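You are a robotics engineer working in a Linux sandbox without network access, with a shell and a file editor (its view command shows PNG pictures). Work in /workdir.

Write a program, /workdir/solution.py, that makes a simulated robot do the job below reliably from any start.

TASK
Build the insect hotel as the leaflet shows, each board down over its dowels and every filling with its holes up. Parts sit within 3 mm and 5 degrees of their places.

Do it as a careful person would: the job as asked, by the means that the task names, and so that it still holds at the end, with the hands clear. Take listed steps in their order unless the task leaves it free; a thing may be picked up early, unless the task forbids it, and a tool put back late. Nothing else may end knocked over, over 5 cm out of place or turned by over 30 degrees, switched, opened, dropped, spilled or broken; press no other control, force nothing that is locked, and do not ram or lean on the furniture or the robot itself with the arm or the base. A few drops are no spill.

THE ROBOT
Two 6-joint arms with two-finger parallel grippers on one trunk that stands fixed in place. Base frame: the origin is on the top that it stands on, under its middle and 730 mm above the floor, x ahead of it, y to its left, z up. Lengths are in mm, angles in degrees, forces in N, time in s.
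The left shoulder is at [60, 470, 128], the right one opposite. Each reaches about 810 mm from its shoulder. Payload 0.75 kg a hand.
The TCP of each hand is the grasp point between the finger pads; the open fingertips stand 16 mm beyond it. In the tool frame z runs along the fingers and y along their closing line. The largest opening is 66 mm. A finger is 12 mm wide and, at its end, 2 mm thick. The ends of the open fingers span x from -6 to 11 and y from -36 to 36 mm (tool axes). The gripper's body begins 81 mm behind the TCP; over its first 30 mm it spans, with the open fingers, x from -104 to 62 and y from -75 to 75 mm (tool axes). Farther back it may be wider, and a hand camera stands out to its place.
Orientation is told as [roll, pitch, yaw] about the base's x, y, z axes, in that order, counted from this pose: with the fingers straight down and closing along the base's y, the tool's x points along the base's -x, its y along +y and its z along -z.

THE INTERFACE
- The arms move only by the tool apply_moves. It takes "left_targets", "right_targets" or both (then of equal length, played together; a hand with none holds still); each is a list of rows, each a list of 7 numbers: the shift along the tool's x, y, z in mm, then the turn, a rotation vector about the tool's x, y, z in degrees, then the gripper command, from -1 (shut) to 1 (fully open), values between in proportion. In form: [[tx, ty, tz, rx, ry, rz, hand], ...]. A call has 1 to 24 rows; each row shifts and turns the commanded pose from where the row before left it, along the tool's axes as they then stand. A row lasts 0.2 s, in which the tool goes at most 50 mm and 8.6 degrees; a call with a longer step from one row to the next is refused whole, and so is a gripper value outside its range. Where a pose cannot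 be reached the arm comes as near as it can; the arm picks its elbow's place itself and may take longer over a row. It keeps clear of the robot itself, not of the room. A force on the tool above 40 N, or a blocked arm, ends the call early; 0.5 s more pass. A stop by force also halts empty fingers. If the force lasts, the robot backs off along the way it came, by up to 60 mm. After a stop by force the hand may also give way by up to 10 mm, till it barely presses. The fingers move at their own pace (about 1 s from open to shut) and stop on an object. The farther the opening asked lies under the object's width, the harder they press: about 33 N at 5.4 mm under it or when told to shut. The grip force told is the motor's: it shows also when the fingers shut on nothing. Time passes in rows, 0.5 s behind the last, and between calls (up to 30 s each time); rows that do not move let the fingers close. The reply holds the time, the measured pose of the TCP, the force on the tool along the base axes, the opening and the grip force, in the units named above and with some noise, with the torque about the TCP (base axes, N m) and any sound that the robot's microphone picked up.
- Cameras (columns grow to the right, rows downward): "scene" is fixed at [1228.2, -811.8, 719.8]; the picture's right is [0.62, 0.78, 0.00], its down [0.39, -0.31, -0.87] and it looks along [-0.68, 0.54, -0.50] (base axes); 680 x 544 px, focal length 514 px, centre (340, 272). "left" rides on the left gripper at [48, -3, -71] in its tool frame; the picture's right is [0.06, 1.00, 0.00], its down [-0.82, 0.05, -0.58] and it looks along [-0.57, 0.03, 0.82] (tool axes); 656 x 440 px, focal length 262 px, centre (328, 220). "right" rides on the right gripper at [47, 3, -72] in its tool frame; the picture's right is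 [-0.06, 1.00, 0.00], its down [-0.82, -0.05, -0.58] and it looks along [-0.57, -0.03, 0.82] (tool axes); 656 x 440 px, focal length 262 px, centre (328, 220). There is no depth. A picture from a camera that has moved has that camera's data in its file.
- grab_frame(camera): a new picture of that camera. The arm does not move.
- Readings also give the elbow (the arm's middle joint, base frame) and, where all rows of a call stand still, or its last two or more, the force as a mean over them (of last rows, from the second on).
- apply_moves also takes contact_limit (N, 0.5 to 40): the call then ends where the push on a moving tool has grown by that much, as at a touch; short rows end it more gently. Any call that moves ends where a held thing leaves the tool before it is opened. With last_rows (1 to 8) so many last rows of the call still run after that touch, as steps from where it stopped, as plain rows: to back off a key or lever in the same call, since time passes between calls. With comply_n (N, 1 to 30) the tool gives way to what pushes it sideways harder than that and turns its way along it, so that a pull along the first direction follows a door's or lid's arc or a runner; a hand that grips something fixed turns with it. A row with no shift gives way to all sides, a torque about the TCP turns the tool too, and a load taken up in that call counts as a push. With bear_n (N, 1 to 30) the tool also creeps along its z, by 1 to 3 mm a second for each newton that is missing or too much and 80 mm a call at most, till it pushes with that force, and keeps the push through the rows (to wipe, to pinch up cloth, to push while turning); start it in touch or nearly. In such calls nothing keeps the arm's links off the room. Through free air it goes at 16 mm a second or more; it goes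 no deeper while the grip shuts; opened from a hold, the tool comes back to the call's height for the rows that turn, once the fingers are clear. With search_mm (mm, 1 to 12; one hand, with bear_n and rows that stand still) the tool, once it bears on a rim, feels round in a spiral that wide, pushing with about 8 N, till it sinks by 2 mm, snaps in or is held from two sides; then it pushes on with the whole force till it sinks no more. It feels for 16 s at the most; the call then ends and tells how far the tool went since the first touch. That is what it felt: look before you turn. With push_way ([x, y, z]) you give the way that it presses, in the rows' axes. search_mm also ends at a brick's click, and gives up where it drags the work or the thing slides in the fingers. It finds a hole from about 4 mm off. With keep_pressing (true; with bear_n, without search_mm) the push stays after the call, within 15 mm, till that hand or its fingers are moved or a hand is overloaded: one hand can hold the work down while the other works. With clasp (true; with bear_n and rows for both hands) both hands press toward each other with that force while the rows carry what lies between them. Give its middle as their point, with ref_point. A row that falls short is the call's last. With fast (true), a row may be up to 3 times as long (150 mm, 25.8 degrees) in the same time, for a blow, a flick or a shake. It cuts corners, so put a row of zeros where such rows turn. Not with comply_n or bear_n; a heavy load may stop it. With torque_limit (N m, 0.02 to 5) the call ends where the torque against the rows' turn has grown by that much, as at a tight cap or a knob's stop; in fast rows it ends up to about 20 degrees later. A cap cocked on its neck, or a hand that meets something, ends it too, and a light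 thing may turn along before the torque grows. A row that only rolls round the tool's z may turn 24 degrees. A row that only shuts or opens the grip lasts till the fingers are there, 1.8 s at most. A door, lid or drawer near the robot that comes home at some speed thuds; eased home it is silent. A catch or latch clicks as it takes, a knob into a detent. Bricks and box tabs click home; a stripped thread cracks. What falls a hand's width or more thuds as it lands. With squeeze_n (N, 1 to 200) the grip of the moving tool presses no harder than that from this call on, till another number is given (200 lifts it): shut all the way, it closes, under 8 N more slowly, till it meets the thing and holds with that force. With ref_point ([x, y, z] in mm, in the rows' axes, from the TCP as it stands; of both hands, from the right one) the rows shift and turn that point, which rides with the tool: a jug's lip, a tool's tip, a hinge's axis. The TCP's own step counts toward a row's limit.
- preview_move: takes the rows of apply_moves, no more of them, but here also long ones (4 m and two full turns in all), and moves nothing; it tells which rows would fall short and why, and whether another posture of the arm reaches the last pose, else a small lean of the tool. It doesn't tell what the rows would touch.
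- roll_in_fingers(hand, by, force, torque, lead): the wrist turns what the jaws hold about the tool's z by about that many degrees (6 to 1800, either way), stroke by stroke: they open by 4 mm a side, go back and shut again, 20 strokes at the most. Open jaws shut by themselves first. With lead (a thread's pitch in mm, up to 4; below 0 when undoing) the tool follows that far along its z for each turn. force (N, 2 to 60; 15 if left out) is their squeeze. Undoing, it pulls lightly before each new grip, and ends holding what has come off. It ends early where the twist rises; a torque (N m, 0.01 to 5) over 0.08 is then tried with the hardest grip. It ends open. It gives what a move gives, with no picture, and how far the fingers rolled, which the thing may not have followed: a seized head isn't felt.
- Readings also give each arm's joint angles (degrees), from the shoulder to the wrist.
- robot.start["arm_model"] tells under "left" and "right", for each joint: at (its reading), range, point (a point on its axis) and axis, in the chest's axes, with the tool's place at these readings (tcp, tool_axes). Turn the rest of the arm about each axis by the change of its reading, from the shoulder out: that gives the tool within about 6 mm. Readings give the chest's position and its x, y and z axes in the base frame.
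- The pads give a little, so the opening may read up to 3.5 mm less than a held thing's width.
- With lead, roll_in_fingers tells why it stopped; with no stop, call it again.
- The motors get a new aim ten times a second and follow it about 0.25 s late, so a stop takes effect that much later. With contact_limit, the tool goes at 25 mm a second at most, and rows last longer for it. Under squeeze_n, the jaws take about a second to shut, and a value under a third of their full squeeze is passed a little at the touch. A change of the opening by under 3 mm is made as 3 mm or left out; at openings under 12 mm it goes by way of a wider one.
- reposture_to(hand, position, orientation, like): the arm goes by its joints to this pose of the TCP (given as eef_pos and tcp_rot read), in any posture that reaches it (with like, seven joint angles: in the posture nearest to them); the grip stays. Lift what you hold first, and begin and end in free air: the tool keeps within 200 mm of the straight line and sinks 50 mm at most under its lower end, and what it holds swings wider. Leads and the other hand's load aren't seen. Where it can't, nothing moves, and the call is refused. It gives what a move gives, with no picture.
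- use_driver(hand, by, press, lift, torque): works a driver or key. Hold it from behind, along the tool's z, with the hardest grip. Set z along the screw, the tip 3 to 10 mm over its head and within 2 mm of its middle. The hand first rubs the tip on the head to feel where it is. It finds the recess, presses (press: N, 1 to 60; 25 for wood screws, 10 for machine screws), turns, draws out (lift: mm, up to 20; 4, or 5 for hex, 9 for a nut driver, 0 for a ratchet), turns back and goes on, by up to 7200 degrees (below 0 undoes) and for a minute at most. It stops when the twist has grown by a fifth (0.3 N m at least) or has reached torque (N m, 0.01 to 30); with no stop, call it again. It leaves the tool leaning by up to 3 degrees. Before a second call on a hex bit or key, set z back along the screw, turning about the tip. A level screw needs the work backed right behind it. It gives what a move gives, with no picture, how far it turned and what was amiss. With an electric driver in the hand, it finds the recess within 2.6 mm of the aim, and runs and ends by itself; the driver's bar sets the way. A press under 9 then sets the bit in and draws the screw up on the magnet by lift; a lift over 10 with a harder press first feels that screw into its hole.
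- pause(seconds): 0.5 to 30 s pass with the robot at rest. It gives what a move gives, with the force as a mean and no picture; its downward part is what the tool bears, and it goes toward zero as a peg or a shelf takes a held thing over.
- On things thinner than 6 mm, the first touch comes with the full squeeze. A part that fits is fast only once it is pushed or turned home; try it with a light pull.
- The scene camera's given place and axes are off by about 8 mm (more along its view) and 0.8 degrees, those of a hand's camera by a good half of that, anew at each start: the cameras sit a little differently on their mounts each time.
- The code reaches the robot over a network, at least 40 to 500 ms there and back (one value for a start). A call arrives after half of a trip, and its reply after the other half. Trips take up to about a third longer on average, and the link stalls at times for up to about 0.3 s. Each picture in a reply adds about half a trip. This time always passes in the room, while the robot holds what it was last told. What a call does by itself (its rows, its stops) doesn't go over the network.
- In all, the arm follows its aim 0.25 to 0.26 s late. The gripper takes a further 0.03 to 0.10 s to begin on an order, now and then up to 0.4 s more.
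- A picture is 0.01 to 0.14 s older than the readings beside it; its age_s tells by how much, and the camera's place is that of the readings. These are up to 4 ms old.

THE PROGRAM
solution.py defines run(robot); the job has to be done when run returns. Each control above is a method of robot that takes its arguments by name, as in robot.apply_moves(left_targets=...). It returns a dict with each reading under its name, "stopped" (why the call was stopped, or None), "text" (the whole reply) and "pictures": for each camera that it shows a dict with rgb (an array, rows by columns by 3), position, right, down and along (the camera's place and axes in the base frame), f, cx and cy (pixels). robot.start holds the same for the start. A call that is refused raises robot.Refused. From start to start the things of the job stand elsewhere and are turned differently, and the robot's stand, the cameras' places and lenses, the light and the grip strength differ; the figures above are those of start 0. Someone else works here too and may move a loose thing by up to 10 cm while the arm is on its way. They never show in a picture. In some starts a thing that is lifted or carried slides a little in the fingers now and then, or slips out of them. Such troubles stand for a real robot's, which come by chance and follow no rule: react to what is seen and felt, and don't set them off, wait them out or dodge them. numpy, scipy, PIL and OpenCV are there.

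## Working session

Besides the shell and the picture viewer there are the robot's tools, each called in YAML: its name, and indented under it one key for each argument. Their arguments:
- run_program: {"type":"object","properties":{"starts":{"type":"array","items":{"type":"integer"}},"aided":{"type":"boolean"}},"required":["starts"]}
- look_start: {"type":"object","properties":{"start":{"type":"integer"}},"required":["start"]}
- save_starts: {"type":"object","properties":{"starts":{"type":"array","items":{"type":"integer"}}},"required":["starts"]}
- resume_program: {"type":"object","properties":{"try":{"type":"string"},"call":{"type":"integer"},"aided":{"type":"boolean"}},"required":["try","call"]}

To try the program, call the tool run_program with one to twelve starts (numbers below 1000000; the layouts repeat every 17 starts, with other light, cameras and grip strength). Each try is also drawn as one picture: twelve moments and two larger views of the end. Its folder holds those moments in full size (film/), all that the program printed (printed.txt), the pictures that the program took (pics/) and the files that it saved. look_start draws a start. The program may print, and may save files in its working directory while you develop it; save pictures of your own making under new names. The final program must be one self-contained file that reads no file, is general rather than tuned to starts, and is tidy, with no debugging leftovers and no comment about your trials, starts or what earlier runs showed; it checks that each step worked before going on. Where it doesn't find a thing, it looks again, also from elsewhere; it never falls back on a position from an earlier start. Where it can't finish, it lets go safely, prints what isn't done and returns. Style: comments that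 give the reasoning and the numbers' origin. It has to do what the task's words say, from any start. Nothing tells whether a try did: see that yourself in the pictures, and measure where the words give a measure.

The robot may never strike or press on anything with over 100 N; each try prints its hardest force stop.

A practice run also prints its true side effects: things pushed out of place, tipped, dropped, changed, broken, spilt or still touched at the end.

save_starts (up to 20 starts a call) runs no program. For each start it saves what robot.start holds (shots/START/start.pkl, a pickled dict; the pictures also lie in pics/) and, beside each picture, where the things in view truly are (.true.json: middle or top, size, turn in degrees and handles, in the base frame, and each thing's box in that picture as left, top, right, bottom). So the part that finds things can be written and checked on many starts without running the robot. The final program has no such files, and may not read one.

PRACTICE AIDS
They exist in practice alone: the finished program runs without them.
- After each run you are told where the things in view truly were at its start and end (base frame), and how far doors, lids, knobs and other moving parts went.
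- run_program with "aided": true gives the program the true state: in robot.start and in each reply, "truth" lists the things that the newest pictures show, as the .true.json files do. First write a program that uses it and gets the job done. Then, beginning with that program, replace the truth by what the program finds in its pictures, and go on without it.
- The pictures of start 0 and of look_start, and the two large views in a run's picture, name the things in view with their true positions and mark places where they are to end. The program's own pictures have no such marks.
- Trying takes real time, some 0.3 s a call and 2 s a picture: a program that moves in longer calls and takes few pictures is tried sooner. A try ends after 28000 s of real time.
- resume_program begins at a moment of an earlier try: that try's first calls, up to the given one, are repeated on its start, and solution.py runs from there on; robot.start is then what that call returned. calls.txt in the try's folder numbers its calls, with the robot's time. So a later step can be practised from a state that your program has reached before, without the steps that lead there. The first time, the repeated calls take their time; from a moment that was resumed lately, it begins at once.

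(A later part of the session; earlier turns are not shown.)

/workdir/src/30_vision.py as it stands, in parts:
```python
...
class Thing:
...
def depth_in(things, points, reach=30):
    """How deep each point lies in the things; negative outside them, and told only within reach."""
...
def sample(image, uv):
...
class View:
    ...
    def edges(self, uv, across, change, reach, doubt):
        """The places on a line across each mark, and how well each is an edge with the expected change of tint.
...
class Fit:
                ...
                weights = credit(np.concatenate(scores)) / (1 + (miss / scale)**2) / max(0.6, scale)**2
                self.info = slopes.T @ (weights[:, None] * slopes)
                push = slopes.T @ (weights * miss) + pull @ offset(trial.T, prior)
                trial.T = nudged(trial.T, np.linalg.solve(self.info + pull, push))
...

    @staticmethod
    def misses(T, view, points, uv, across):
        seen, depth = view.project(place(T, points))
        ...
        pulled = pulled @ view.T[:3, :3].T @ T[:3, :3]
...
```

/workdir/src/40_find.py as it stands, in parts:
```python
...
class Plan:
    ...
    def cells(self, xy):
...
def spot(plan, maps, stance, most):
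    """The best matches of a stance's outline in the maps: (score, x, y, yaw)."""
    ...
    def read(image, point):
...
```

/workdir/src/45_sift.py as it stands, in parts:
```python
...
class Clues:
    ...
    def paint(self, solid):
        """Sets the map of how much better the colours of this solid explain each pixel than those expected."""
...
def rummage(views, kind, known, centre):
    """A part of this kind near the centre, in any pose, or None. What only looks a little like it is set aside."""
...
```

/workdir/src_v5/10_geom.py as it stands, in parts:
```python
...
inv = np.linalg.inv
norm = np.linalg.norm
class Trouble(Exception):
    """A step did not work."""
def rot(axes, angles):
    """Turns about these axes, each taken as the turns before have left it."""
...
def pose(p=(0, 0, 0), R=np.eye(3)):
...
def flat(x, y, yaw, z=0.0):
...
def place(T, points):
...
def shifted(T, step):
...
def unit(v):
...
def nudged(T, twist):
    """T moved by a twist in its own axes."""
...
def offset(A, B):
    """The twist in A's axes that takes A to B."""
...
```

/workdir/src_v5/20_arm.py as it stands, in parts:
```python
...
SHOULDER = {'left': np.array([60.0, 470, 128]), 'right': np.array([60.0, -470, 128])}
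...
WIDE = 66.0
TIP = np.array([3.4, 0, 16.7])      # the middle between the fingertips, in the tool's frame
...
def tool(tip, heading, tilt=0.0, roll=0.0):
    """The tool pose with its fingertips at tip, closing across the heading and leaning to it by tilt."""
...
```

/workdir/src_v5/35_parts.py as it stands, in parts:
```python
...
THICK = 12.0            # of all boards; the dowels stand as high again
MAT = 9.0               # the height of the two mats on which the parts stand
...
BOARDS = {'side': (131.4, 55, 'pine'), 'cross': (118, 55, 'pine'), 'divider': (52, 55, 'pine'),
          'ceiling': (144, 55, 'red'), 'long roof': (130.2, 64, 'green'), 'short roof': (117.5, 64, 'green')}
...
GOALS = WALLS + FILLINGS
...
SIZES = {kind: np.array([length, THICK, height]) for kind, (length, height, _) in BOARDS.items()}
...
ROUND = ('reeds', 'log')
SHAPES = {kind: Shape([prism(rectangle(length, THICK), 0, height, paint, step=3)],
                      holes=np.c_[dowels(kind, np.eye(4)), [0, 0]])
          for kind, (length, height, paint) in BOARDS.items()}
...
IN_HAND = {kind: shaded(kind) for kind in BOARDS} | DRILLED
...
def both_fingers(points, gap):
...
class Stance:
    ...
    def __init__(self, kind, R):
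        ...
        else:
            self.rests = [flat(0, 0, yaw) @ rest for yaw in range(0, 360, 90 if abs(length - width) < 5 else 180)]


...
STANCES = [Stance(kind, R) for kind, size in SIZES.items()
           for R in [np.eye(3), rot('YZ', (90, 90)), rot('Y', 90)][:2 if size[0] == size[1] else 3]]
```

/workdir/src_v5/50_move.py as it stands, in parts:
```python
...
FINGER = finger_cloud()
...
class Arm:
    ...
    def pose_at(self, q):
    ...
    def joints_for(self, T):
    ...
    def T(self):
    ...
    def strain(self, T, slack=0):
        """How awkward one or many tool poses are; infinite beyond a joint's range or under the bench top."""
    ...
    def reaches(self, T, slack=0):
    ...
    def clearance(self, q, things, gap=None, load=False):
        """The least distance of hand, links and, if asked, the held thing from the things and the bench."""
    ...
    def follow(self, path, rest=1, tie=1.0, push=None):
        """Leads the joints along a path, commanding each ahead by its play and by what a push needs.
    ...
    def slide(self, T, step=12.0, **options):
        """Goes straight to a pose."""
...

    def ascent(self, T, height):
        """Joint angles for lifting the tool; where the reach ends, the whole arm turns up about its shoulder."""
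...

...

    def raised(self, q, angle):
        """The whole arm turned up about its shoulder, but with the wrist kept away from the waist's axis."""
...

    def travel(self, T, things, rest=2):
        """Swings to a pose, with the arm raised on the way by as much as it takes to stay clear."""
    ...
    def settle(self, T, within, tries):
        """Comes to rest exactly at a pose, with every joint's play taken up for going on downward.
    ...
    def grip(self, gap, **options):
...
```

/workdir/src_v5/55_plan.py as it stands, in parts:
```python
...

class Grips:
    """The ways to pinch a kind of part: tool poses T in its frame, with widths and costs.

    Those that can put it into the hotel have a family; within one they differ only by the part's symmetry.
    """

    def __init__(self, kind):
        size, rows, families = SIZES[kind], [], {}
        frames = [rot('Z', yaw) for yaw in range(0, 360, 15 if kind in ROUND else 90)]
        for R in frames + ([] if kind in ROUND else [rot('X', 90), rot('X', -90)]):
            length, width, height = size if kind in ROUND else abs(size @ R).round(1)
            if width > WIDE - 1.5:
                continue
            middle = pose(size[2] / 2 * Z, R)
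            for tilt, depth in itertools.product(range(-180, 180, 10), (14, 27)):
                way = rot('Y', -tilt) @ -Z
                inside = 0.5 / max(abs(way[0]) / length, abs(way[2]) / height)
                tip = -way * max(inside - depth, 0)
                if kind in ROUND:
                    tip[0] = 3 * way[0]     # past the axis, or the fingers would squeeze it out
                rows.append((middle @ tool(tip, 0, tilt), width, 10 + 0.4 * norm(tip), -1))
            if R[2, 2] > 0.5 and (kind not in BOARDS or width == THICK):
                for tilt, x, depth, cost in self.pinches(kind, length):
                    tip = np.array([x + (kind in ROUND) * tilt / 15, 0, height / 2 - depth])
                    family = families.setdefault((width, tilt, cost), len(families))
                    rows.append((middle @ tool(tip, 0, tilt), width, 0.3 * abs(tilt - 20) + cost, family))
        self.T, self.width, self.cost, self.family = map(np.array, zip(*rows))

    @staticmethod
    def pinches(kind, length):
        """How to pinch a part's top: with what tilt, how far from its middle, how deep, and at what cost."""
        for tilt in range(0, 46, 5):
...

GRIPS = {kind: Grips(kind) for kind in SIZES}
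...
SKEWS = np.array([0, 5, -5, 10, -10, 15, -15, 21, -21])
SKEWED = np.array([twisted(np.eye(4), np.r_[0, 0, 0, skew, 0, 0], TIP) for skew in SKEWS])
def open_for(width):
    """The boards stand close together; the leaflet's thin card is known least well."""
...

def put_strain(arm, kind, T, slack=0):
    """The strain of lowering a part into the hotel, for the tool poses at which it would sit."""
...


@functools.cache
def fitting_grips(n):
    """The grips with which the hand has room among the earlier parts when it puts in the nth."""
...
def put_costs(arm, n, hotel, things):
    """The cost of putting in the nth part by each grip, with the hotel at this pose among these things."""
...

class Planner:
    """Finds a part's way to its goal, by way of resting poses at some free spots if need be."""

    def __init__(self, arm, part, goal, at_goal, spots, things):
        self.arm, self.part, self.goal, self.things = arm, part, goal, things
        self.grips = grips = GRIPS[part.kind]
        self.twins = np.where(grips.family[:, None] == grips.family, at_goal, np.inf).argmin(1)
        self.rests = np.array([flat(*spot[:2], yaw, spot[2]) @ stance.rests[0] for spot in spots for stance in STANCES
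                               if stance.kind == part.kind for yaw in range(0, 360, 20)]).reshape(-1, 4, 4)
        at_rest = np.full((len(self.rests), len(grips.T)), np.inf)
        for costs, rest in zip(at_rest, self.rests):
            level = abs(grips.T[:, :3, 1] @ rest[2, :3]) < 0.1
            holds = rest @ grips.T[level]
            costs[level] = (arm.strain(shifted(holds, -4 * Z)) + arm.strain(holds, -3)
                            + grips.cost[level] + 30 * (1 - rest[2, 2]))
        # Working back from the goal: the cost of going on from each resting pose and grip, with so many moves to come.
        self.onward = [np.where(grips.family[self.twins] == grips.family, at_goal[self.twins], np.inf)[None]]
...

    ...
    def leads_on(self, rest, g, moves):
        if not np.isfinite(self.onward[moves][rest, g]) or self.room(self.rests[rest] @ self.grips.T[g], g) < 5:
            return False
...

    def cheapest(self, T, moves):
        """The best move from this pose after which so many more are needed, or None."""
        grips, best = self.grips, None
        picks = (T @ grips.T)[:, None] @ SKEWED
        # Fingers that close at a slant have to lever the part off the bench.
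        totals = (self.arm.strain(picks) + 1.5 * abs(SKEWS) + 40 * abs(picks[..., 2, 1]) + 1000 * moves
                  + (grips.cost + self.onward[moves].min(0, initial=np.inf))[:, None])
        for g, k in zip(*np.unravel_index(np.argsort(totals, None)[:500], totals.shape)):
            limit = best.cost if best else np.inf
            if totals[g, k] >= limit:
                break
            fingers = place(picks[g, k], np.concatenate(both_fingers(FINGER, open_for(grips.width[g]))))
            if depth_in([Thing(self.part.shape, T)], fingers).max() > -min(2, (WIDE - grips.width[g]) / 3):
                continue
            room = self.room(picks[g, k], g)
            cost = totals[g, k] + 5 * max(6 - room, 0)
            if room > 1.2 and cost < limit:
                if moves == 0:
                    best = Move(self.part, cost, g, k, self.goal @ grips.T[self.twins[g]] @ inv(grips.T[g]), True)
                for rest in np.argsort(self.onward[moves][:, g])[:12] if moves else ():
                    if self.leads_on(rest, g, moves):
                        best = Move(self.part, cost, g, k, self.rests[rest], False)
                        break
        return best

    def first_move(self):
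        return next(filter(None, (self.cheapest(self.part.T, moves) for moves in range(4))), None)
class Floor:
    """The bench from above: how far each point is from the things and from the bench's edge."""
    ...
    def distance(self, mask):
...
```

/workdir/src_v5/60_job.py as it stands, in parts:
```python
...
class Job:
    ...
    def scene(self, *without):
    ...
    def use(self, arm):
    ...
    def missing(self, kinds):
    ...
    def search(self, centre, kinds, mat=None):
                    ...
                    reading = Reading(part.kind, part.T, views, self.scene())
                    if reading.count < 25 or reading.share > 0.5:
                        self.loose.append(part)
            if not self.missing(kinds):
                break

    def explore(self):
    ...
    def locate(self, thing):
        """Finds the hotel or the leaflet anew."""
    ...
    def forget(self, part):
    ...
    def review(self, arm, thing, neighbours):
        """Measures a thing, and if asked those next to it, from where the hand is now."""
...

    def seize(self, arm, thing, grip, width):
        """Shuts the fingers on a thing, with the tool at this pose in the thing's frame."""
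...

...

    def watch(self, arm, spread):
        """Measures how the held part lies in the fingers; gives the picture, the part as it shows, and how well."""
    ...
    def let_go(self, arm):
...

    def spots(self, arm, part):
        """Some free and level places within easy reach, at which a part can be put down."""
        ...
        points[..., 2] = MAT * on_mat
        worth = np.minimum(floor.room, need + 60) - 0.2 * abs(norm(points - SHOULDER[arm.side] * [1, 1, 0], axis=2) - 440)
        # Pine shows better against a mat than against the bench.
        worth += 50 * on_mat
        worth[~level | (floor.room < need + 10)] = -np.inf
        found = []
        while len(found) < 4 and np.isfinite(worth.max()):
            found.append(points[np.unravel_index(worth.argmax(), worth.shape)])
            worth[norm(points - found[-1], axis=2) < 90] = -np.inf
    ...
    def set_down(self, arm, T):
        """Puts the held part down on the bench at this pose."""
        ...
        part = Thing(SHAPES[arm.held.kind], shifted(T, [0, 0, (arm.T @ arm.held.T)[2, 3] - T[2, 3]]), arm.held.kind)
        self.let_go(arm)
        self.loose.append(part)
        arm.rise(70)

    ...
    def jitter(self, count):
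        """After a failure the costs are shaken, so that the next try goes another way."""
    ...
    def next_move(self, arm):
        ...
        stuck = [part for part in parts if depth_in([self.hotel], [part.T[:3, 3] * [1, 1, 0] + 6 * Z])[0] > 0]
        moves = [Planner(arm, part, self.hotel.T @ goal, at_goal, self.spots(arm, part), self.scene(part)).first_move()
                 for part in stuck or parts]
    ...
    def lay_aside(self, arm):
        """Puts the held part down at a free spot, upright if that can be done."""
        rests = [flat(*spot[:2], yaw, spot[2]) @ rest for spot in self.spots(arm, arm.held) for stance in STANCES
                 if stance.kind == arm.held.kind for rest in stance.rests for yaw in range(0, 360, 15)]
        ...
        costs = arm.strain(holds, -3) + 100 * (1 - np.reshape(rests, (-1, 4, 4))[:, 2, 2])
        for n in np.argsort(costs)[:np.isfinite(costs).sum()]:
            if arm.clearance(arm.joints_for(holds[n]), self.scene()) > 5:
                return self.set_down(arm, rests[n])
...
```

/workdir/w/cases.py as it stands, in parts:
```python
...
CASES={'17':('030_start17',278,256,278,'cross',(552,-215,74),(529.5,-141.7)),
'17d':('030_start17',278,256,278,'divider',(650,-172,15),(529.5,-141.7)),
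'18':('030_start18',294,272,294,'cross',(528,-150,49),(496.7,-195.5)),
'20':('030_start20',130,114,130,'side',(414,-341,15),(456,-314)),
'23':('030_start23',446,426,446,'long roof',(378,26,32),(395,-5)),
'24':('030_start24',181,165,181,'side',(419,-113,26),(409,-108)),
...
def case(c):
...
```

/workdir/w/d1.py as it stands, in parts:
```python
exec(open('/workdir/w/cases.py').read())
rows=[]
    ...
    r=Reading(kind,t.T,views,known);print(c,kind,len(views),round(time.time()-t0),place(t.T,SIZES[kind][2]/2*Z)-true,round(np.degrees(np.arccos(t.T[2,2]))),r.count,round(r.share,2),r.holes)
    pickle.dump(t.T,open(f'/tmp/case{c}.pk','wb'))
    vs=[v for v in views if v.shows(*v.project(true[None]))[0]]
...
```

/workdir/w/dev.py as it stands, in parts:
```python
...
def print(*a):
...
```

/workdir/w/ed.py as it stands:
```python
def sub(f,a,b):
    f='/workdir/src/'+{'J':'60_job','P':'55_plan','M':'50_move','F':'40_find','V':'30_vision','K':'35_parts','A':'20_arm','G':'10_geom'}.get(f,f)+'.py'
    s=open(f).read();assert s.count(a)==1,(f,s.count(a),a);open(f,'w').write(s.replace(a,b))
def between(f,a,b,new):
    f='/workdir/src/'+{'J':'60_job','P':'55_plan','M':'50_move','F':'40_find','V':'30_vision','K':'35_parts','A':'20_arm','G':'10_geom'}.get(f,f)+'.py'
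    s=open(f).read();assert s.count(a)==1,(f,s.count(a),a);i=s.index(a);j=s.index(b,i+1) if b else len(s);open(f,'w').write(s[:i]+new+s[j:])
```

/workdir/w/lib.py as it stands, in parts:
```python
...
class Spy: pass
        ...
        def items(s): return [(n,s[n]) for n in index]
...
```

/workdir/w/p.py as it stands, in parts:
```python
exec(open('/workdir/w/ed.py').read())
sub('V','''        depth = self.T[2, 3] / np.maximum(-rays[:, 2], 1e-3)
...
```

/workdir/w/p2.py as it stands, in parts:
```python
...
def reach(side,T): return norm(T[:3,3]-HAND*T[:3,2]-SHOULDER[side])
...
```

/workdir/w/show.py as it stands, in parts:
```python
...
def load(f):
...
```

View /workdir/w/v.png

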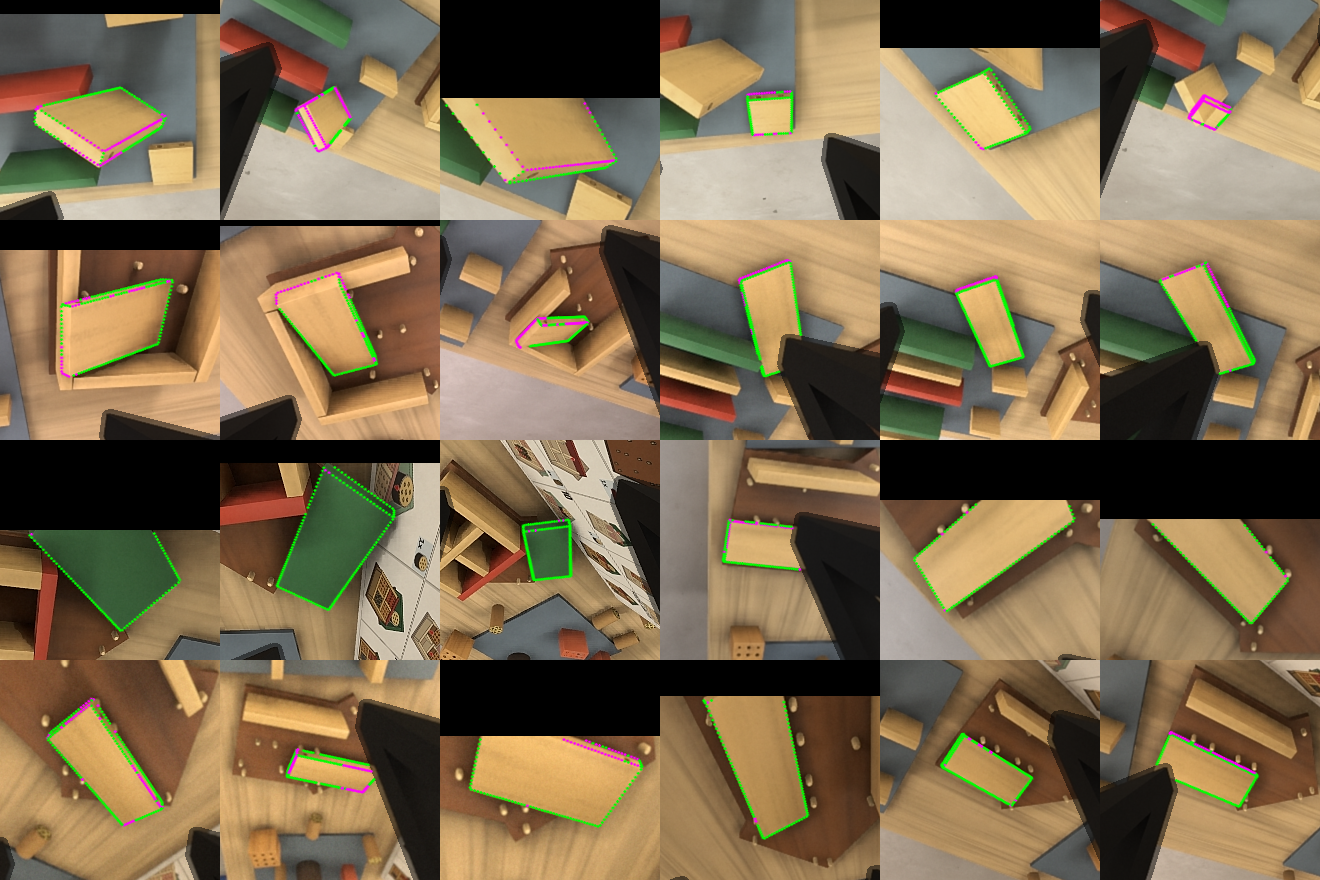

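```bash
cd /workdir; cat > /tmp/e.py <<'EOF'
exec(open('/workdir/w/ed.py').read())
between('P',"class Grips:","    @staticmethod\n    def pinches",'''class Grips:
    """The ways to pinch a kind of part: tool poses T in its frame, with widths, depths and costs.

    Those that can put it into the hotel have a family; within one they differ only by the part's symmetry.
    """

    def __init__(self, kind):
        size, rows, families = SIZES[kind], [], {}
        frames = [rot('Z', yaw) for yaw in range(0, 360, 15 if kind in ROUND else 90)]
        for R in frames + ([] if kind in ROUND else [rot('X', 90), rot('X', -90)]):
            length, width, height = size if kind in ROUND else abs(size @ R).round(1)
            if width > WIDE - 1.5:
                continue
            middle = pose(size[2] / 2 * Z, R)
            for tilt, x in itertools.product(range(-180, 180, 10), (0, 20 - length / 2, length / 2 - 20)[:1 + 2 * (length > 100)]):
                way = rot('Y', -tilt) @ -Z
                inside = 0.5 / max(abs(way[0]) / (length + 2 * x * np.sign(way[0])), abs(way[2]) / height)
                # On a board that lies flat, the fingertips go nearly down to the ground.
                for depth in {min(depth, inside + 3 * way[2]**4) for depth in (14, 27)}:
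                    tip = x * X - way * (inside - depth)
                    if kind in ROUND:
                        tip[0] = 3 * way[0]     # past the axis, or the fingers would squeeze it out
                    rows.append((middle @ tool(tip, 0, tilt), width, depth, 10 + 0.4 * norm(tip), -1))
            if R[2, 2] > 0.5 and (kind not in BOARDS or width == THICK):
                for tilt, x, depth, cost in self.pinches(kind, length):
                    tip = np.array([x + (kind in ROUND) * tilt / 15, 0, height / 2 - depth])
                    family = families.setdefault((width, tilt, cost), len(families))
                    rows.append((middle @ tool(tip, 0, tilt), width, depth, 0.3 * abs(tilt - 20) + cost, family))
        self.T, self.width, self.depth, self.cost, self.family = map(np.array, zip(*rows))

''')
sub('P','''def put_strain(''','''def way_out(T):
    """The direction, as near to straight up as may be, in which fingers at this pose slide off what is between them."""
    way = Z - 2 * abs(T[2, 1]) * T[:3, 2]
    return unit(way - (way @ T[:3, 1]) * T[:3, 1])


def put_strain(''')
between('P',"    def cheapest(self, T, moves):","            if room > 1.2",'''    def cheapest(self, T, moves):
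        """The best move from this pose after which so many more are needed, or None."""
        grips, best, part = self.grips, None, Thing(self.part.shape, T)
        picks = (T @ grips.T)[:, None] @ SKEWED
        # Fingers that close at a slant have to lever the part off the bench.
        totals = (self.arm.strain(picks) + 1.5 * abs(SKEWS) + 40 * abs(picks[..., 2, 1]) + 1000 * moves
                  + (grips.cost + self.onward[moves].min(0, initial=np.inf))[:, None])
        # Askew, one finger reaches less deep than the other.
        totals[np.outer(grips.width / 2, np.tan(np.radians(abs(SKEWS)))) > grips.depth[:, None] - 5] = np.inf
        # A few points of the hand weed out most grips that have no room.
        g, k = np.nonzero(np.isfinite(totals))
        few = np.reshape([both_fingers(FINGER[::13], open_for(width)) for width in grips.width[g]], (len(g), 2 * len(FINGER[::13]), 3))
        few = few @ np.swapaxes(picks[g, k, :3, :3], 1, 2) + picks[g, k, None, :3, 3]
        totals[g, k] += np.where(depth_in(self.things + [part], few.reshape(-1, 3), 1).reshape(few.shape[:2]).max(1) > 0, np.inf, 0)
        for g, k in zip(*np.unravel_index(np.argsort(totals, None)[:500], totals.shape)):
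            limit = best.cost if best else np.inf
            if totals[g, k] >= limit:
                break
            fingers = place(picks[g, k], np.concatenate(both_fingers(FINGER, open_for(grips.width[g]))))
            if depth_in([part], fingers).max() > -min(2, (WIDE - grips.width[g]) / 3):
                continue
            room = self.room(picks[g, k], g)
            for out in (12, 28, 50) if room > 1.2 else ():
                room = min(room, self.room(self.arm.above(picks[g, k], out, way_out(T @ grips.T[g])), g))
            cost = totals[g, k] + 5 * max(6 - room, 0)
''')
between('M',"    def ascent(self, T, height):","    def raised(",'''    def ascent(self, T, height, way=Z):
        """Joint angles for lifting the tool; where the reach ends, the whole arm turns up about its shoulder."""
        path = [self.joints_for(T)]
        for step in np.outer(np.linspace(0, height, int(height / 15) + 2)[1:], way):
            if self.reaches(shifted(T, step), 4):
                path.append(self.joints_for(shifted(T, step)))
            else:
                short = T[2, 3] + step[2] - self.pose_at(path[-1])[2, 3]
                path.append(path[-1] - np.eye(6)[1] * np.degrees(short / norm((T[:3, 3] - SHOULDER[self.side])[:2])))
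        return path[1:]

    def above(self, T, height, way=Z):
        return self.pose_at(self.ascent(T, height, way)[-1])

    def rise(self, height, way=Z):
        self.follow(self.ascent(self.T, height, way))

''')
EOF
python3 /tmp/e.py; cat w/m1.py; cat w/mall.sh; python3 - <<'EOF'
exec(open('/workdir/w/lib.py').read())
print(FINGER[::13], len(FINGER))
print({k:len(g.T) for k,g in GRIPS.items()})
EOF
```

```text
# offline planning mock
exec(open('/workdir/w/lib.py').read())
def fresh(s):
    job=layout(s);job.arm=job.right;job.lost=job.leaflet_home=None;job.failures=0;job.todo=list(range(18));job.leaflet.shape=LEAFLET;job.leaflet.T=flat(*job.leaflet.T[:2,3],bearing(job.leaflet.T[:,0]));job.hotel.shape=BARE
    V=runviews(rundir(s),job);job.mats=[find_mat([V[n] for n in V if job.n[k]<n<=job.n[k+1]],job.places[k],(RACK,TRAY)[k]) for k in (0,1)]
    job.loose=[t for t in job.loose if t.kind not in BOARDS or t.T[2,2]>.9]
    for t in job.loose:
        t.shape=SHAPES[t.kind]
        if t.T[2,2]<-.9: t.T=t.T@pose(50*Z,rot('X',180))
    if job.missing(['cross']):
        roof=[t for t in job.loose if t.kind=='short roof'][0];job.loose.append(Thing(SHAPES['cross'],shifted(roof.T,42*roof.T[:3,1]*np.sign(roof.T[0,1])),'cross'))
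    if job.missing(['side']):
        roof=[t for t in job.loose if t.kind=='long roof'][0];job.loose.append(Thing(SHAPES['side'],shifted(roof.T,-42*roof.T[:3,1]*np.sign(roof.T[0,1])),'side'))
    job.places.append(job.middle());job.measure_bench()
    return job
class Stop(Exception): pass
def mock(s):
    job=fresh(s);out=[];extra=[];t0=time.time();im0=job.hotel.T.copy(),job.leaflet.T.copy();loose0=[Thing(t.shape,t.T,t.kind) for t in job.loose]
    def seize(arm,thing,grip,width):
        import inspect;L=inspect.currentframe().f_back.f_locals;path=L['path'][:L['length']];thing.T=path[-1]
        out.append(f"<{thing.kind[0].upper()}{arm.side[0]} {L['length']}/{len(L['path'])} t{np.degrees(np.arccos(-grip[2,2])):.0f} w{width:.0f}>")
        extra.append((place(thing.T,np.pad(BASE_OUTLINE if thing is job.hotel else FOOTPRINT,((0,0),(0,1)))),(255,0,0) if len(job.built)<9 else (0,140,0)));raise Stop(L['length']==len(L['path']))
    job.seize=seize;drag=job.drag
    def d(*a):
        try: drag(*a)
        except Stop as e: return e.args[0]
    job.drag=d
    def take(arm,part,g,k):
        job.loose.remove(part);job.p=part;G=GRIPS[part.kind];out.append(f"{part.kind[:2]}{np.degrees(np.arccos(-(part.T@G.T[g])[2,2])):.0f}"+(f"/{SKEWS[k]}" if k else ''))
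    def insert(arm,goal): job.p.T=goal;job.built.append(job.p);job.todo.pop(0);job.hotel.shape=hotel_shape(job.built)
    def set_down(arm,T): job.p.T=T;job.loose.append(job.p);out[-1]+='~'
    def find(kind): job.p=Thing(SHAPES[kind],None,kind);insert(None,GOALS[job.todo[0]][1]);out.append('(none)');raise Stop()
    job.take,job.insert,job.set_down,job.find=take,insert,set_down,find
    stage=-1
    try:
      for _ in range(40):
        n=len(job.built)
        if n==len(GOALS): break
        try:
            if n in (0,1,9) and stage<n:
                stage=n
                while n==9 and not job.clear_leaflet(): pass
                while not job.bring_hotel(): pass
            job.advance()
        except Stop: pass
        except Trouble as e:
            out.append('!!'+str(e));k=GOALS[n][0];job.p=[t for t in job.loose if t.kind==k][0];job.loose.remove(job.p);insert(None,GOALS[n][1])
      while not job.return_leaflet(): pass
    except Trouble as e: out.append('!!'+str(e))
    print(s,round(time.time()-t0),' '.join(out),flush=True)
    job.hotel.T,job.leaflet.T=im0;job.hotel.shape=BARE;job.loose=loose0
    cv2.imwrite(f'/tmp/m{s}.png',topdown(job,extra+[(job.bench[[0,1,3,2]],(200,0,200))])[...,::-1])
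if __name__=='__main__':
    for s in map(int,sys.argv[1:]): mock(s)
export OMP_NUM_THREADS=1 OPENBLAS_NUM_THREADS=1; cd /workdir; (python3 w/m1.py 0 1 2 3 4 6 7 8 > /tmp/a.txt 2>&1 & python3 w/m1.py 9 10 11 12 13 14 15 16 > /tmp/b.txt 2>&1; wait); cat /tmp/a.txt /tmp/b.txt
[[  8.3    0.    16.7 ]
 [ 11.58   8.16   1.66]
 [-14.42  17.46 -29.96]
 [ -1.4    1.1   16.8 ]
 [  1.37   1.98  -7.75]
 [ 18.24  12.02 -29.8 ]
 [  0.     5.   -50.  ]] 91
{'side': 768, 'cross': 768, 'divider': 388, 'ceiling': 768, 'long roof': 768, 'short roof': 768, 'block': 512, 'brick': 472, 'reeds': 1728, 'log': 1968}
```

```bash
cd /workdir; cat > /tmp/e.py <<'EOF'
exec(open('/workdir/w/ed.py').read())
sub('P',"inside + 3 * way[2]**4)","inside + 3 * abs(way).max()**4)")
sub('P',"""    def __init__(self, arm, part, goal, at_goal, spots, things):
        self.arm, self.part, self.goal, self.things = arm, part, goal, things
        self.grips = grips = GRIPS[part.kind]
""","""    def __init__(self, arm, part, goal, at_goal, spots, things, jitter):
        self.arm, self.part, self.goal, self.things = arm, part, goal, things
        self.grips = grips = GRIPS[part.kind]
        self.costs = grips.cost + jitter(len(grips.cost))
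""")
sub('P',"""                            + grips.cost[level] + 30 * (1 - rest[2, 2]))
""","""                            + self.costs[level] + 30 * (1 - rest[2, 2]))
        at_rest += jitter(len(at_rest))[:, None]
""")
sub('P',"(grips.cost + self.onward[moves]","(self.costs + self.onward[moves]")

between('J',"    def seize(self, arm, thing, grip, width):","    def watch(",'''    def seize(self, arm, thing, grip, width, skew=np.eye(4)):
        """Shuts the fingers on a thing, with the tool at this pose in the thing's frame."""
        self.use(arm)
        T, way = thing.T @ grip @ skew, way_out(thing.T @ grip)
        # Where there is room, the fingers open wider.
        wide = min(open_for(width) + 24, WIDE)
        roomy = thing in self.loose and arm.clearance(arm.joints_for(T), self.scene(thing), wide) > 8
        arm.gap = wide if roomy else open_for(width)
        top = max((place(thing.T, solid.points) @ way).max() for solid in thing.shape.solids)
        over = min(top - place(T, TIP) @ way, 35) + 8
        for far in (True, False):
            T = arm.above(T, over + 12 + 18 * far, way)
            # The camera looks ahead of the fingers, so for a wider view the hand draws back along them.
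            options = [nudged(T, np.r_[-40 * Z, 0, 0, 0]), arm.above(T, 35)] * far + [T]
            arm.travel(next((T for T in options if arm.reaches(T, 4) and arm.clearance(arm.joints_for(T), self.scene()) > 10), T),
                       self.scene())
            self.review(arm, thing, far)
            T = thing.T @ grip @ skew
            if not arm.reaches(T, 6) or arm.clearance(arm.joints_for(T), self.scene()) < -2.5:
                raise Trouble(f'the {thing.kind} needs another grip')
        arm.settle(arm.above(T, over, way), *((1.2, 3) if arm.gap > width + 5 else (0.4, 5)))
        arm.slide(T, 8, tie=0.5)
        if arm.T[2, 3] < T[2, 3] + 7:
            arm.settle(T, 1.5, 2)
        if arm.T[2, 3] > T[2, 3] + 5:
            raise Trouble(f'a finger came down on something at the {thing.kind}')
        # Reeds in a card sleeve are not to be crushed.
        arm.grip(0, squeeze_n=18 if thing.kind == 'reeds' else 200)
        if not max(width - 4.5, 1.5) < arm.opening < width + 3:
            if thing.faint:
                self.forget(thing)
            raise Trouble(f'the fingers missed the {thing.kind}')

    def take(self, arm, part, g, k):
        grips = GRIPS[part.kind]
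        self.seize(arm, part, grips.T[g], grips.width[g], SKEWED[k])
        # The fingers centre and square the part; only the misses in their own plane remain.
        miss = offset(part.T @ grips.T[g] @ SKEWED[k], arm.T) * [1, 0, 1, 0, 1, 0]
        self.loose.remove(part)
        arm.held = Thing(IN_HAND[part.kind], inv(nudged(grips.T[g], miss)), part.kind)
        arm.rise(90)

''')
sub('J',"""        self.let_go(arm)
        arm.rise(70)
        self.locate(thing)""","""        self.let_go(arm)
        arm.rise(70, way_out(arm.T))
        self.locate(thing)""")
sub('J',"""        worth = np.minimum(floor.room, need + 60) - 0.2 * abs(norm(points - SHOULDER[arm.side] * [1, 1, 0], axis=2) - 440)
        # Pine shows better against a mat than against the bench.
        worth += 50 * on_mat
        worth[~level | (floor.room < need + 10)] = -np.inf
""","""        # Pine shows better against a mat than against the bench.
        worth = np.minimum(floor.room, need + 60) + 50 * on_mat - 0.08 * norm(points - self.middle(), axis=2)
        worth -= 0.2 * abs(norm(points - SHOULDER[arm.side] * [1, 1, 0], axis=2) - 440)
        # Beside the trunk the arm would be in its own way.
        worth[~level | (floor.room < need + 10) | (norm(points, axis=2) < 270) | (points[..., 0] < 60)] = -np.inf
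""")
sub('J',"self.spots(arm, part), self.scene(part)).first_move()","self.spots(arm, part), self.scene(part), self.jitter).first_move()")
sub('J',"""                    if reading.count < 25 or reading.share > 0.5:
                        self.loose.append(part)
""","""                    if reading.count < 25 or reading.share > 0.5:
                        self.loose.append(part)
            for kind in self.missing(kinds) if count > 4 and mat is None else ():
                self.loose += filter(None, [rummage(views, kind, self.scene(), centre)])
""")
EOF
python3 /tmp/e.py
cat > w/d2.py <<'EOF'
exec(open('/workdir/w/cases.py').read())
def setup(c):
    job,views,kind,true,centre=case(c);job.failures=0
    part=Thing(SHAPES[kind],pickle.load(open(f'/tmp/case{c}.pk','rb')),kind);job.loose.append(part)
    if c=='17': job.loose.append(Thing(SHAPES['divider'],pickle.load(open(f'/tmp/case17d.pk','rb')),'divider'))
    return job,part
def say(m): 
    if not m: return None
    G=GRIPS[m.part.kind];P=m.part.T@G.T[m.grip]
    return f"cost {m.cost:.0f} w{G.width[m.grip]} tip{place(G.T[m.grip],TIP)} way{P[:3,2]} nz {P[2,1]:.2f} skew{SKEWS[m.skew]} -> {m.T[:3,3].round()} up{m.T[:3,2]} {m.last}"
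if __name__=='__main__':
  for c in sys.argv[1:] or list(CASES)[:-1]:
    job,part=setup(c);n=[n for n in job.todo if GOALS[n][0]==part.kind][0];t0=time.time()
    for arm in (job.right,job.left):
        at=put_costs(arm,n,job.hotel.T,job.scene(job.hotel))
        P=Planner(arm,part,job.hotel.T@GOALS[n][1],at,job.spots(arm,part),job.scene(part),job.jitter)
        if arm is job.right: print(c,part.kind,say(P.first_move()),round(time.time()-t0,1))
        P=Planner(arm,part,np.eye(4),0*GRIPS[part.kind].cost,job.spots(arm,part),job.scene(part),job.jitter)
        print('    aside',arm.side,say(P.cheapest(part.T,1)))
EOF
export OMP_NUM_THREADS=1 OPENBLAS_NUM_THREADS=1; python3 w/d2.py
```

```text
17 cross cost 1081 w12.0 tip[38.32  0.   26.93] way[ 0.52  0.76 -0.4 ] nz -0.11 skew0 -> [ 320. -430.    0.] up[0. 0. 1.] False 0.3
    aside right cost 1067 w12.0 tip[38.32  0.   26.93] way[ 0.52  0.76 -0.4 ] nz -0.11 skew0 -> [ 320. -430.    0.] up[0. 0. 1.] False
    aside left None
17d divider None 0.3
    aside right None
    aside left None
18 cross None 0.2
    aside right None
    aside left None
20 side cost 1127 w55.0 tip[ 0.79  0.66 27.5 ] way[ 0.62  0.46 -0.64] nz -0.01 skew0 -> [ 269. -483.   66.] up[0.77 0.64 0.  ] False 0.2
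    aside right cost 1124 w55.0 tip[ 0.79  0.66 27.5 ] way[ 0.62  0.46 -0.64] nz -0.01 skew0 -> [ 269. -483.   66.] up[0.77 0.64 0.  ] False
    aside left None
23 long roof None 0.4
    aside right None
    aside left None
24 side cost 1162 w55.0 tip[ 0.79 -0.66 27.5 ] way[ 0.6  -0.49 -0.63] nz 0.28 skew10 -> [291. 149.  66.] up[-0.94 -0.34  0.  ] False 0.1
    aside right cost 1157 w55.0 tip[ 0.79 -0.66 27.5 ] way[ 0.6  -0.49 -0.63] nz 0.28 skew10 -> [291. 149.  66.] up[-0.94 -0.34  0.  ] False
    aside left None
25 side None 0.2
    aside right None
    aside left cost 1110 w55.0 tip[ 0.84  1.46 27.5 ] way[ 0.11 -0.5  -0.86] nz -0.20 skew-5 -> [269. 546.  66.] up[-0.5   0.87  0.  ] False
27 side None 0.2
    aside right None
    aside left None
```

```bash
cd /workdir; cat > w/d3.py <<'EOF'
exec(open('/workdir/w/d2.py').read().split("if __name__")[0])
for c in sys.argv[1:]:
    job,part=setup(c);G=GRIPS[part.kind];print(c,part.T[:3,3],part.T[:3,:3].T)
    for arm in (job.right,job.left):
        picks=(part.T@G.T)[:,None]@SKEWED;st=arm.strain(picks);ok=np.isfinite(st);n0=ok.sum()
        ok&=~(np.outer(G.width/2,np.tan(np.radians(abs(SKEWS))))>G.depth[:,None]-5);R=[]
        for g,k in zip(*np.nonzero(ok)):
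            gap=open_for(G.width[g]);f=place(picks[g,k],np.concatenate(both_fingers(FINGER,gap)))
            own=-depth_in([part],f).max()
            if own<min(2,(WIDE-G.width[g])/3): continue
            rs=[(arm.clearance(arm.joints_for(picks[g,k]),[t],gap),t.kind) for t in job.scene(part)]
            R.append((min(rs,key=lambda r:r[0]),G.width[g],place(G.T[g],TIP),picks[g,k,:3,2],SKEWS[k]))
        print(' ',arm.side,n0,ok.sum(),len(R),'spots',np.round(job.spots(arm,part))[:,:3].tolist())
        for r in sorted(R,key=lambda r:-r[0][0])[:3]: print('     ',round(r[0][0],1),r[0][1],*r[1:])
EOF
export OMP_NUM_THREADS=1 OPENBLAS_NUM_THREADS=1; python3 w/d3.py 17d 18 23 25 27
```

```text
17d [ 627.8  -171.67   16.51] [[ 0.04  1.    0.02]
 [ 0.02 -0.02  1.  ]
 [ 1.   -0.04 -0.02]]
  right 73 32 31 spots [[590.0, -180.0, 9.0], [500.0, -480.0, 0.0], [345.0, -295.0, 0.0], [410.0, -475.0, 0.0]]
      3.0 mat 52.0 [-0.   -1.46 28.34] [ 0.47 -0.09 -0.88] 5
      3.0 mat 52.0 [-0.   -1.46 28.34] [ 0.47 -0.09 -0.88] -5
      3.0 mat 52.0 [-0.   -0.66 28.29] [ 0.74 -0.11 -0.66] 5
  left 0 0 0 spots [[440.0, 235.0, 9.0], [615.0, 335.0, 9.0], [355.0, 205.0, 0.0], [620.0, 80.0, 0.0]]
18 [ 498.51 -141.93   48.55] [[-0.07 -0.84  0.53]
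 [-0.06 -0.53 -0.85]
 [ 1.   -0.09 -0.01]]
  right 1171 1019 715 spots [[310.0, -285.0, 0.0], [305.0, -375.0, 0.0], [220.0, -285.0, 0.0], [360.0, 30.0, 0.0]]
      3.0 hotel 55.0 [45.21 -1.1  27.5 ] [ 0.06  0.74 -0.67] 0
      3.0 hotel 55.0 [45.21 -1.1  27.5 ] [ 0.06  0.74 -0.67] 0
      2.3 hotel 55.0 [38.21  0.66 27.5 ] [ 0.1   0.3  -0.95] -5
  left 5 0 0 spots [[380.0, 435.0, 0.0], [355.0, 30.0, 0.0], [500.0, 465.0, 0.0], [295.0, 405.0, 0.0]]
23 [409.58  12.12  31.27] [[ 0.5   0.84 -0.21]
 [-0.1  -0.19 -0.98]
 [-0.86  0.52 -0.01]]
  right 445 306 90 spots [[510.0, -315.0, 9.0], [345.0, -325.0, 0.0], [345.0, -415.0, 0.0], [255.0, -315.0, 0.0]]
      5.5 hotel 64.0 [45.94  1.46 32.  ] [ 0.09  0.3  -0.95] -5
      2.7 hotel 64.0 [ 0.8  2.2 32. ] [ 0.07  0.11 -0.99] 0
      1.3 hotel 64.0 [ 0.8  2.2 32. ] [-0.    0.16 -0.99] -5
  left 515 242 164 spots [[695.0, -55.0, 0.0], [290.0, 450.0, 0.0], [395.0, 475.0, 0.0], [695.0, -145.0, 0.0]]
      16.8 hotel 64.0 [-0.66  0.79 32.  ] [-0.4  -0.68 -0.61] 0
      16.7 hotel 64.0 [-0.84  1.46 32.  ] [-0.34 -0.58 -0.74] 0
      16.7 hotel 64.0 [-0.84  1.46 32.  ] [-0.34 -0.58 -0.74] 0
25 [338.48 -13.21  30.99] [[ 0.54 -0.84 -0.03]
 [-0.18 -0.09 -0.98]
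 [ 0.82  0.53 -0.2 ]]
  right 369 201 115 spots [[370.0, 145.0, 0.0]]
      8.0 hotel 55.0 [-46.54   1.46  27.5 ] [-0.5   0.3  -0.81] -5
      8.0 hotel 55.0 [-46.5   2.2  27.5] [-0.36  0.21 -0.91] 0
      7.9 hotel 55.0 [-46.5   2.2  27.5] [-0.28  0.25 -0.93] -5
  left 310 155 82 spots [[255.0, 570.0, 0.0]]
      11.0 hotel 55.0 [-44.86   1.46  27.5 ] [ 0.18 -0.45 -0.88] -5
      9.9 hotel 55.0 [-45.04   0.79  27.5 ] [ 0.2  -0.61 -0.77] 0
      9.9 hotel 55.0 [-44.9   2.2  27.5] [ 0.08 -0.32 -0.94] -5
27 [ 556.15 -100.82   35.47] [[-0.07 -1.    0.  ]
 [-0.32  0.02  0.95]
 [-0.94  0.07 -0.32]]
  right 317 132 126 spots [[355.0, -440.0, 0.0], [695.0, -100.0, 0.0], [270.0, -405.0, 0.0], [695.0, 55.0, 0.0]]
      2.3 hotel 55.0 [-46.5  -2.2  27.5] [ 0.24  0.32 -0.91] -5
      2.2 hotel 55.0 [-46.5  -2.2  27.5] [ 0.24  0.32 -0.91] 5
      2.2 hotel 55.0 [45.04 -0.79 27.5 ] [ 0.21  0.63 -0.75] -5
  left 44 19 19 spots [[250.0, 280.0, 0.0], [690.0, 220.0, 9.0], [365.0, 425.0, 0.0], [290.0, 375.0, 0.0]]
      -0.3 hotel 55.0 [ 0.79 -0.66 27.5 ] [ 0.15 -0.78 -0.61] 0
      -0.8 hotel 55.0 [-44.86  -1.46  27.5 ] [ 0.24 -0.52 -0.82] 0
      -0.9 hotel 55.0 [-45.04  -0.79  27.5 ] [ 0.2  -0.66 -0.73] 0
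```

```bash
cd /workdir; cat > /tmp/e.py <<'EOF'
exec(open('/workdir/w/ed.py').read())
sub('K',"""            self.rests = [flat(0, 0, yaw) @ rest for yaw in range(0, 360, 90 if abs(length - width) < 5 else 180)]
""","""            self.rests = [rest @ flat(0, 0, yaw) for yaw in range(0, 360, 360 if kind in ROUND else 90 if kind == 'block' else 180)]
""")
between('P',"class Planner:","        at_rest += jitter",'''class Planner:
    """Finds a part's way to its goal, by way of some resting poses if need be."""

    def __init__(self, arm, part, goal, at_goal, rests, things, jitter):
        self.arm, self.part, self.goal, self.rests, self.things = arm, part, goal, rests, things
        self.grips = grips = GRIPS[part.kind]
        self.costs = grips.cost + jitter(len(grips.cost))
        self.twins = np.where(grips.family[:, None] == grips.family, at_goal, np.inf).argmin(1)
        at_rest = np.full((len(rests), len(grips.T)), np.inf)
        for costs, rest in zip(at_rest, rests):
            level = (abs(grips.T[:, :3, 1] @ rest[2, :3]) < 0.1) & (grips.T[:, :3, 2] @ rest[2, :3] < 0.1)
            costs[level] = rest_costs(arm, rest, rest @ grips.T[level]) + self.costs[level]
''')
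sub('P',"self.room(self.rests[rest] @ self.grips.T[g], g) < 5:","self.room(self.rests[rest] @ self.grips.T[g], g) < 2:")
sub('P','''@functools.cache
def fitting_grips''','''def rest_costs(arm, rest, hold):
    """The cost of putting a part down, for poses of the part and of the tool. The more upright it is, the better."""
    return 2 * arm.strain(shifted(hold, 5 * Z), -3) + 30 * (1 - rest[..., 2, 2])


@functools.cache
def fitting_grips''')
between('J',"    def spots(self, arm, part):","    def set_down(",'''    def rests(self, arm, part):
        """Poses in which a part can be put down, at some free and level places within easy reach."""
        floor = Floor(SHOULDER[arm.side], self.bench, [thing for thing in self.scene(part) if thing.kind != 'mat'], 5)
        on_mat = np.zeros(floor.room.shape, np.uint8)
        for mat in self.mats:
            floor.paint(on_mat, place(mat.T, mat.shape.foot))
        room = np.minimum(floor.room - 22, np.maximum(floor.distance(on_mat), floor.distance(1 - on_mat)) - 10)
        points = np.dstack([floor.plan.xy, MAT * on_mat])
        # Pine shows better against a mat than against the bench.
        worth = np.minimum(floor.room, 120) + 2 * np.minimum(room - SIZES[part.kind].max() / 2, 0) + 50 * on_mat
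        worth -= 0.2 * abs(norm(points - SHOULDER[arm.side] * [1, 1, 0], axis=2) - 450) + 0.08 * norm(points - self.middle(), axis=2)
        # Beside the trunk the arm would be in its own way.
        worth[(room < 25) | (norm(points, axis=2) < 270) | (points[..., 0] < 60)] = -np.inf
        rests, outline = [], SHAPES[part.kind].edges[::4, 0]
        for _ in range(5):
            x, y, z = points[np.unravel_index(worth.argmax(), worth.shape)]
            rests += [flat(x, y, yaw, z) @ rest for stance in STANCES if stance.kind == part.kind and np.isfinite(worth.max())
                      for rest in stance.rests for yaw in range(0, 360, 20)]
            worth[norm(floor.plan.xy - (x, y), axis=2) < 90] = -np.inf
        return np.reshape([T for T in rests if sample(room, floor.plan.cells(place(T, outline))).min() > 0], (-1, 4, 4))

''')
sub('J',"self.spots(arm, part)","self.rests(arm, part)")
between('J',"        rests = [flat(*spot[:2], yaw, spot[2]) @ rest for spot in self.spots","        for n in np.argsort(costs)",'''        rests = self.rests(arm, arm.held)
        holds = rests @ inv(arm.held.T)
        costs = rest_costs(arm, rests, holds) + self.jitter(len(rests))
''')
sub('J',"if arm.clearance(arm.joints_for(holds[n]), self.scene()) > 5:","if arm.clearance(arm.joints_for(holds[n]), self.scene()) > 1:")
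EOF
python3 /tmp/e.py; sed -i 's/job.spots(/job.rests(/g' w/d2.py
export OMP_NUM_THREADS=1 OPENBLAS_NUM_THREADS=1; python3 w/d2.py
```

```text
17 cross cost 1079 w12.0 tip[38.32  0.   26.93] way[ 0.52  0.76 -0.4 ] nz -0.11 skew0 -> [ 365. -470.    0.] up[0. 0. 1.] False 0.3
    aside right cost 1065 w12.0 tip[38.32  0.   26.93] way[ 0.52  0.76 -0.4 ] nz -0.11 skew0 -> [ 365. -470.    0.] up[0. 0. 1.] False
    aside left None
17d divider cost 2155 w52.0 tip[-0.   -1.46 28.34] way[ 0.48 -0.   -0.88] nz 0.02 skew0 -> [ 469. -494.    6.] up[0.94 0.34 0.  ] False 0.6
    aside right cost 1121 w52.0 tip[-0.   -1.46 28.34] way[ 0.48 -0.   -0.88] nz 0.02 skew0 -> [ 558. -485.    6.] up[1. 0. 0.] False
    aside left None
18 cross cost 1144 w55.0 tip[38.16  1.46 27.5 ] way[-0.02 -0.03 -1.  ] nz 0.01 skew0 -> [ 211. -256.   59.] up[ 0.5  -0.87  0.  ] False 0.4
    aside right cost 1140 w55.0 tip[38.16  1.46 27.5 ] way[-0.02 -0.03 -1.  ] nz 0.01 skew0 -> [ 211. -256.   59.] up[ 0.5  -0.87  0.  ] False
    aside left None
20 side cost 1127 w55.0 tip[ 0.79  0.66 27.5 ] way[ 0.62  0.46 -0.64] nz -0.01 skew0 -> [ 274. -468.   66.] up[0.77 0.64 0.  ] False 0.2
    aside right cost 1125 w55.0 tip[ 0.79  0.66 27.5 ] way[ 0.62  0.46 -0.64] nz -0.01 skew0 -> [ 274. -468.   66.] up[0.77 0.64 0.  ] False
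    aside left None
23 long roof cost 1135 w64.0 tip[ 0.8  2.2 32. ] way[ 0.07  0.11 -0.99] nz -0.01 skew0 -> [ 511. -288.   74.] up[-0.17 -0.98  0.  ] False 0.2
    aside right cost 1111 w64.0 tip[ 0.8  2.2 32. ] way[ 0.07  0.11 -0.99] nz -0.01 skew0 -> [ 375. -326.    6.] up[-0.77  0.64  0.  ] False
    aside left cost 1094 w64.0 tip[-0.84  1.46 32.  ] way[-0.34 -0.58 -0.74] nz 0.01 skew0 -> [284. 487.  65.] up[ 0.17 -0.98  0.  ] False
24 side cost 1161 w55.0 tip[ 0.79 -0.66 27.5 ] way[ 0.6  -0.49 -0.63] nz 0.28 skew10 -> [528. -45.  66.] up[-1.  0.  0.] False 0.1
    aside right cost 1157 w55.0 tip[ 0.79 -0.66 27.5 ] way[ 0.6  -0.49 -0.63] nz 0.28 skew10 -> [528. -45.  66.] up[-1.  0.  0.] False
    aside left None
25 side cost 1161 w55.0 tip[-46.49   0.66  27.5 ] way[-0.53  0.59 -0.61] nz 0.20 skew0 -> [548. -15.  66.] up[-1.  0.  0.] False 0.2
    aside right cost 1154 w55.0 tip[44.9  2.2 27.5] way[-0.36  0.21 -0.91] nz 0.20 skew5 -> [344. 154.   6.] up[ 0.94 -0.34  0.  ] False
    aside left cost 1110 w55.0 tip[ 0.84  1.46 27.5 ] way[ 0.11 -0.5  -0.86] nz -0.20 skew-5 -> [221. 627.  66.] up[-0.77  0.64  0.  ] False
27 side cost 1151 w55.0 tip[ 0.  -3.  27.5] way[ 0.32 -0.02 -0.95] nz 0.32 skew5 -> [ 244. -414.   66.] up[0.94 0.34 0.  ] False 0.2
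    aside right cost 1139 w55.0 tip[ 0.  -3.  27.5] way[ 0.32 -0.02 -0.95] nz 0.32 skew5 -> [ 305. -468.    6.] up[-0.17 -0.98  0.  ] False
    aside left None
```

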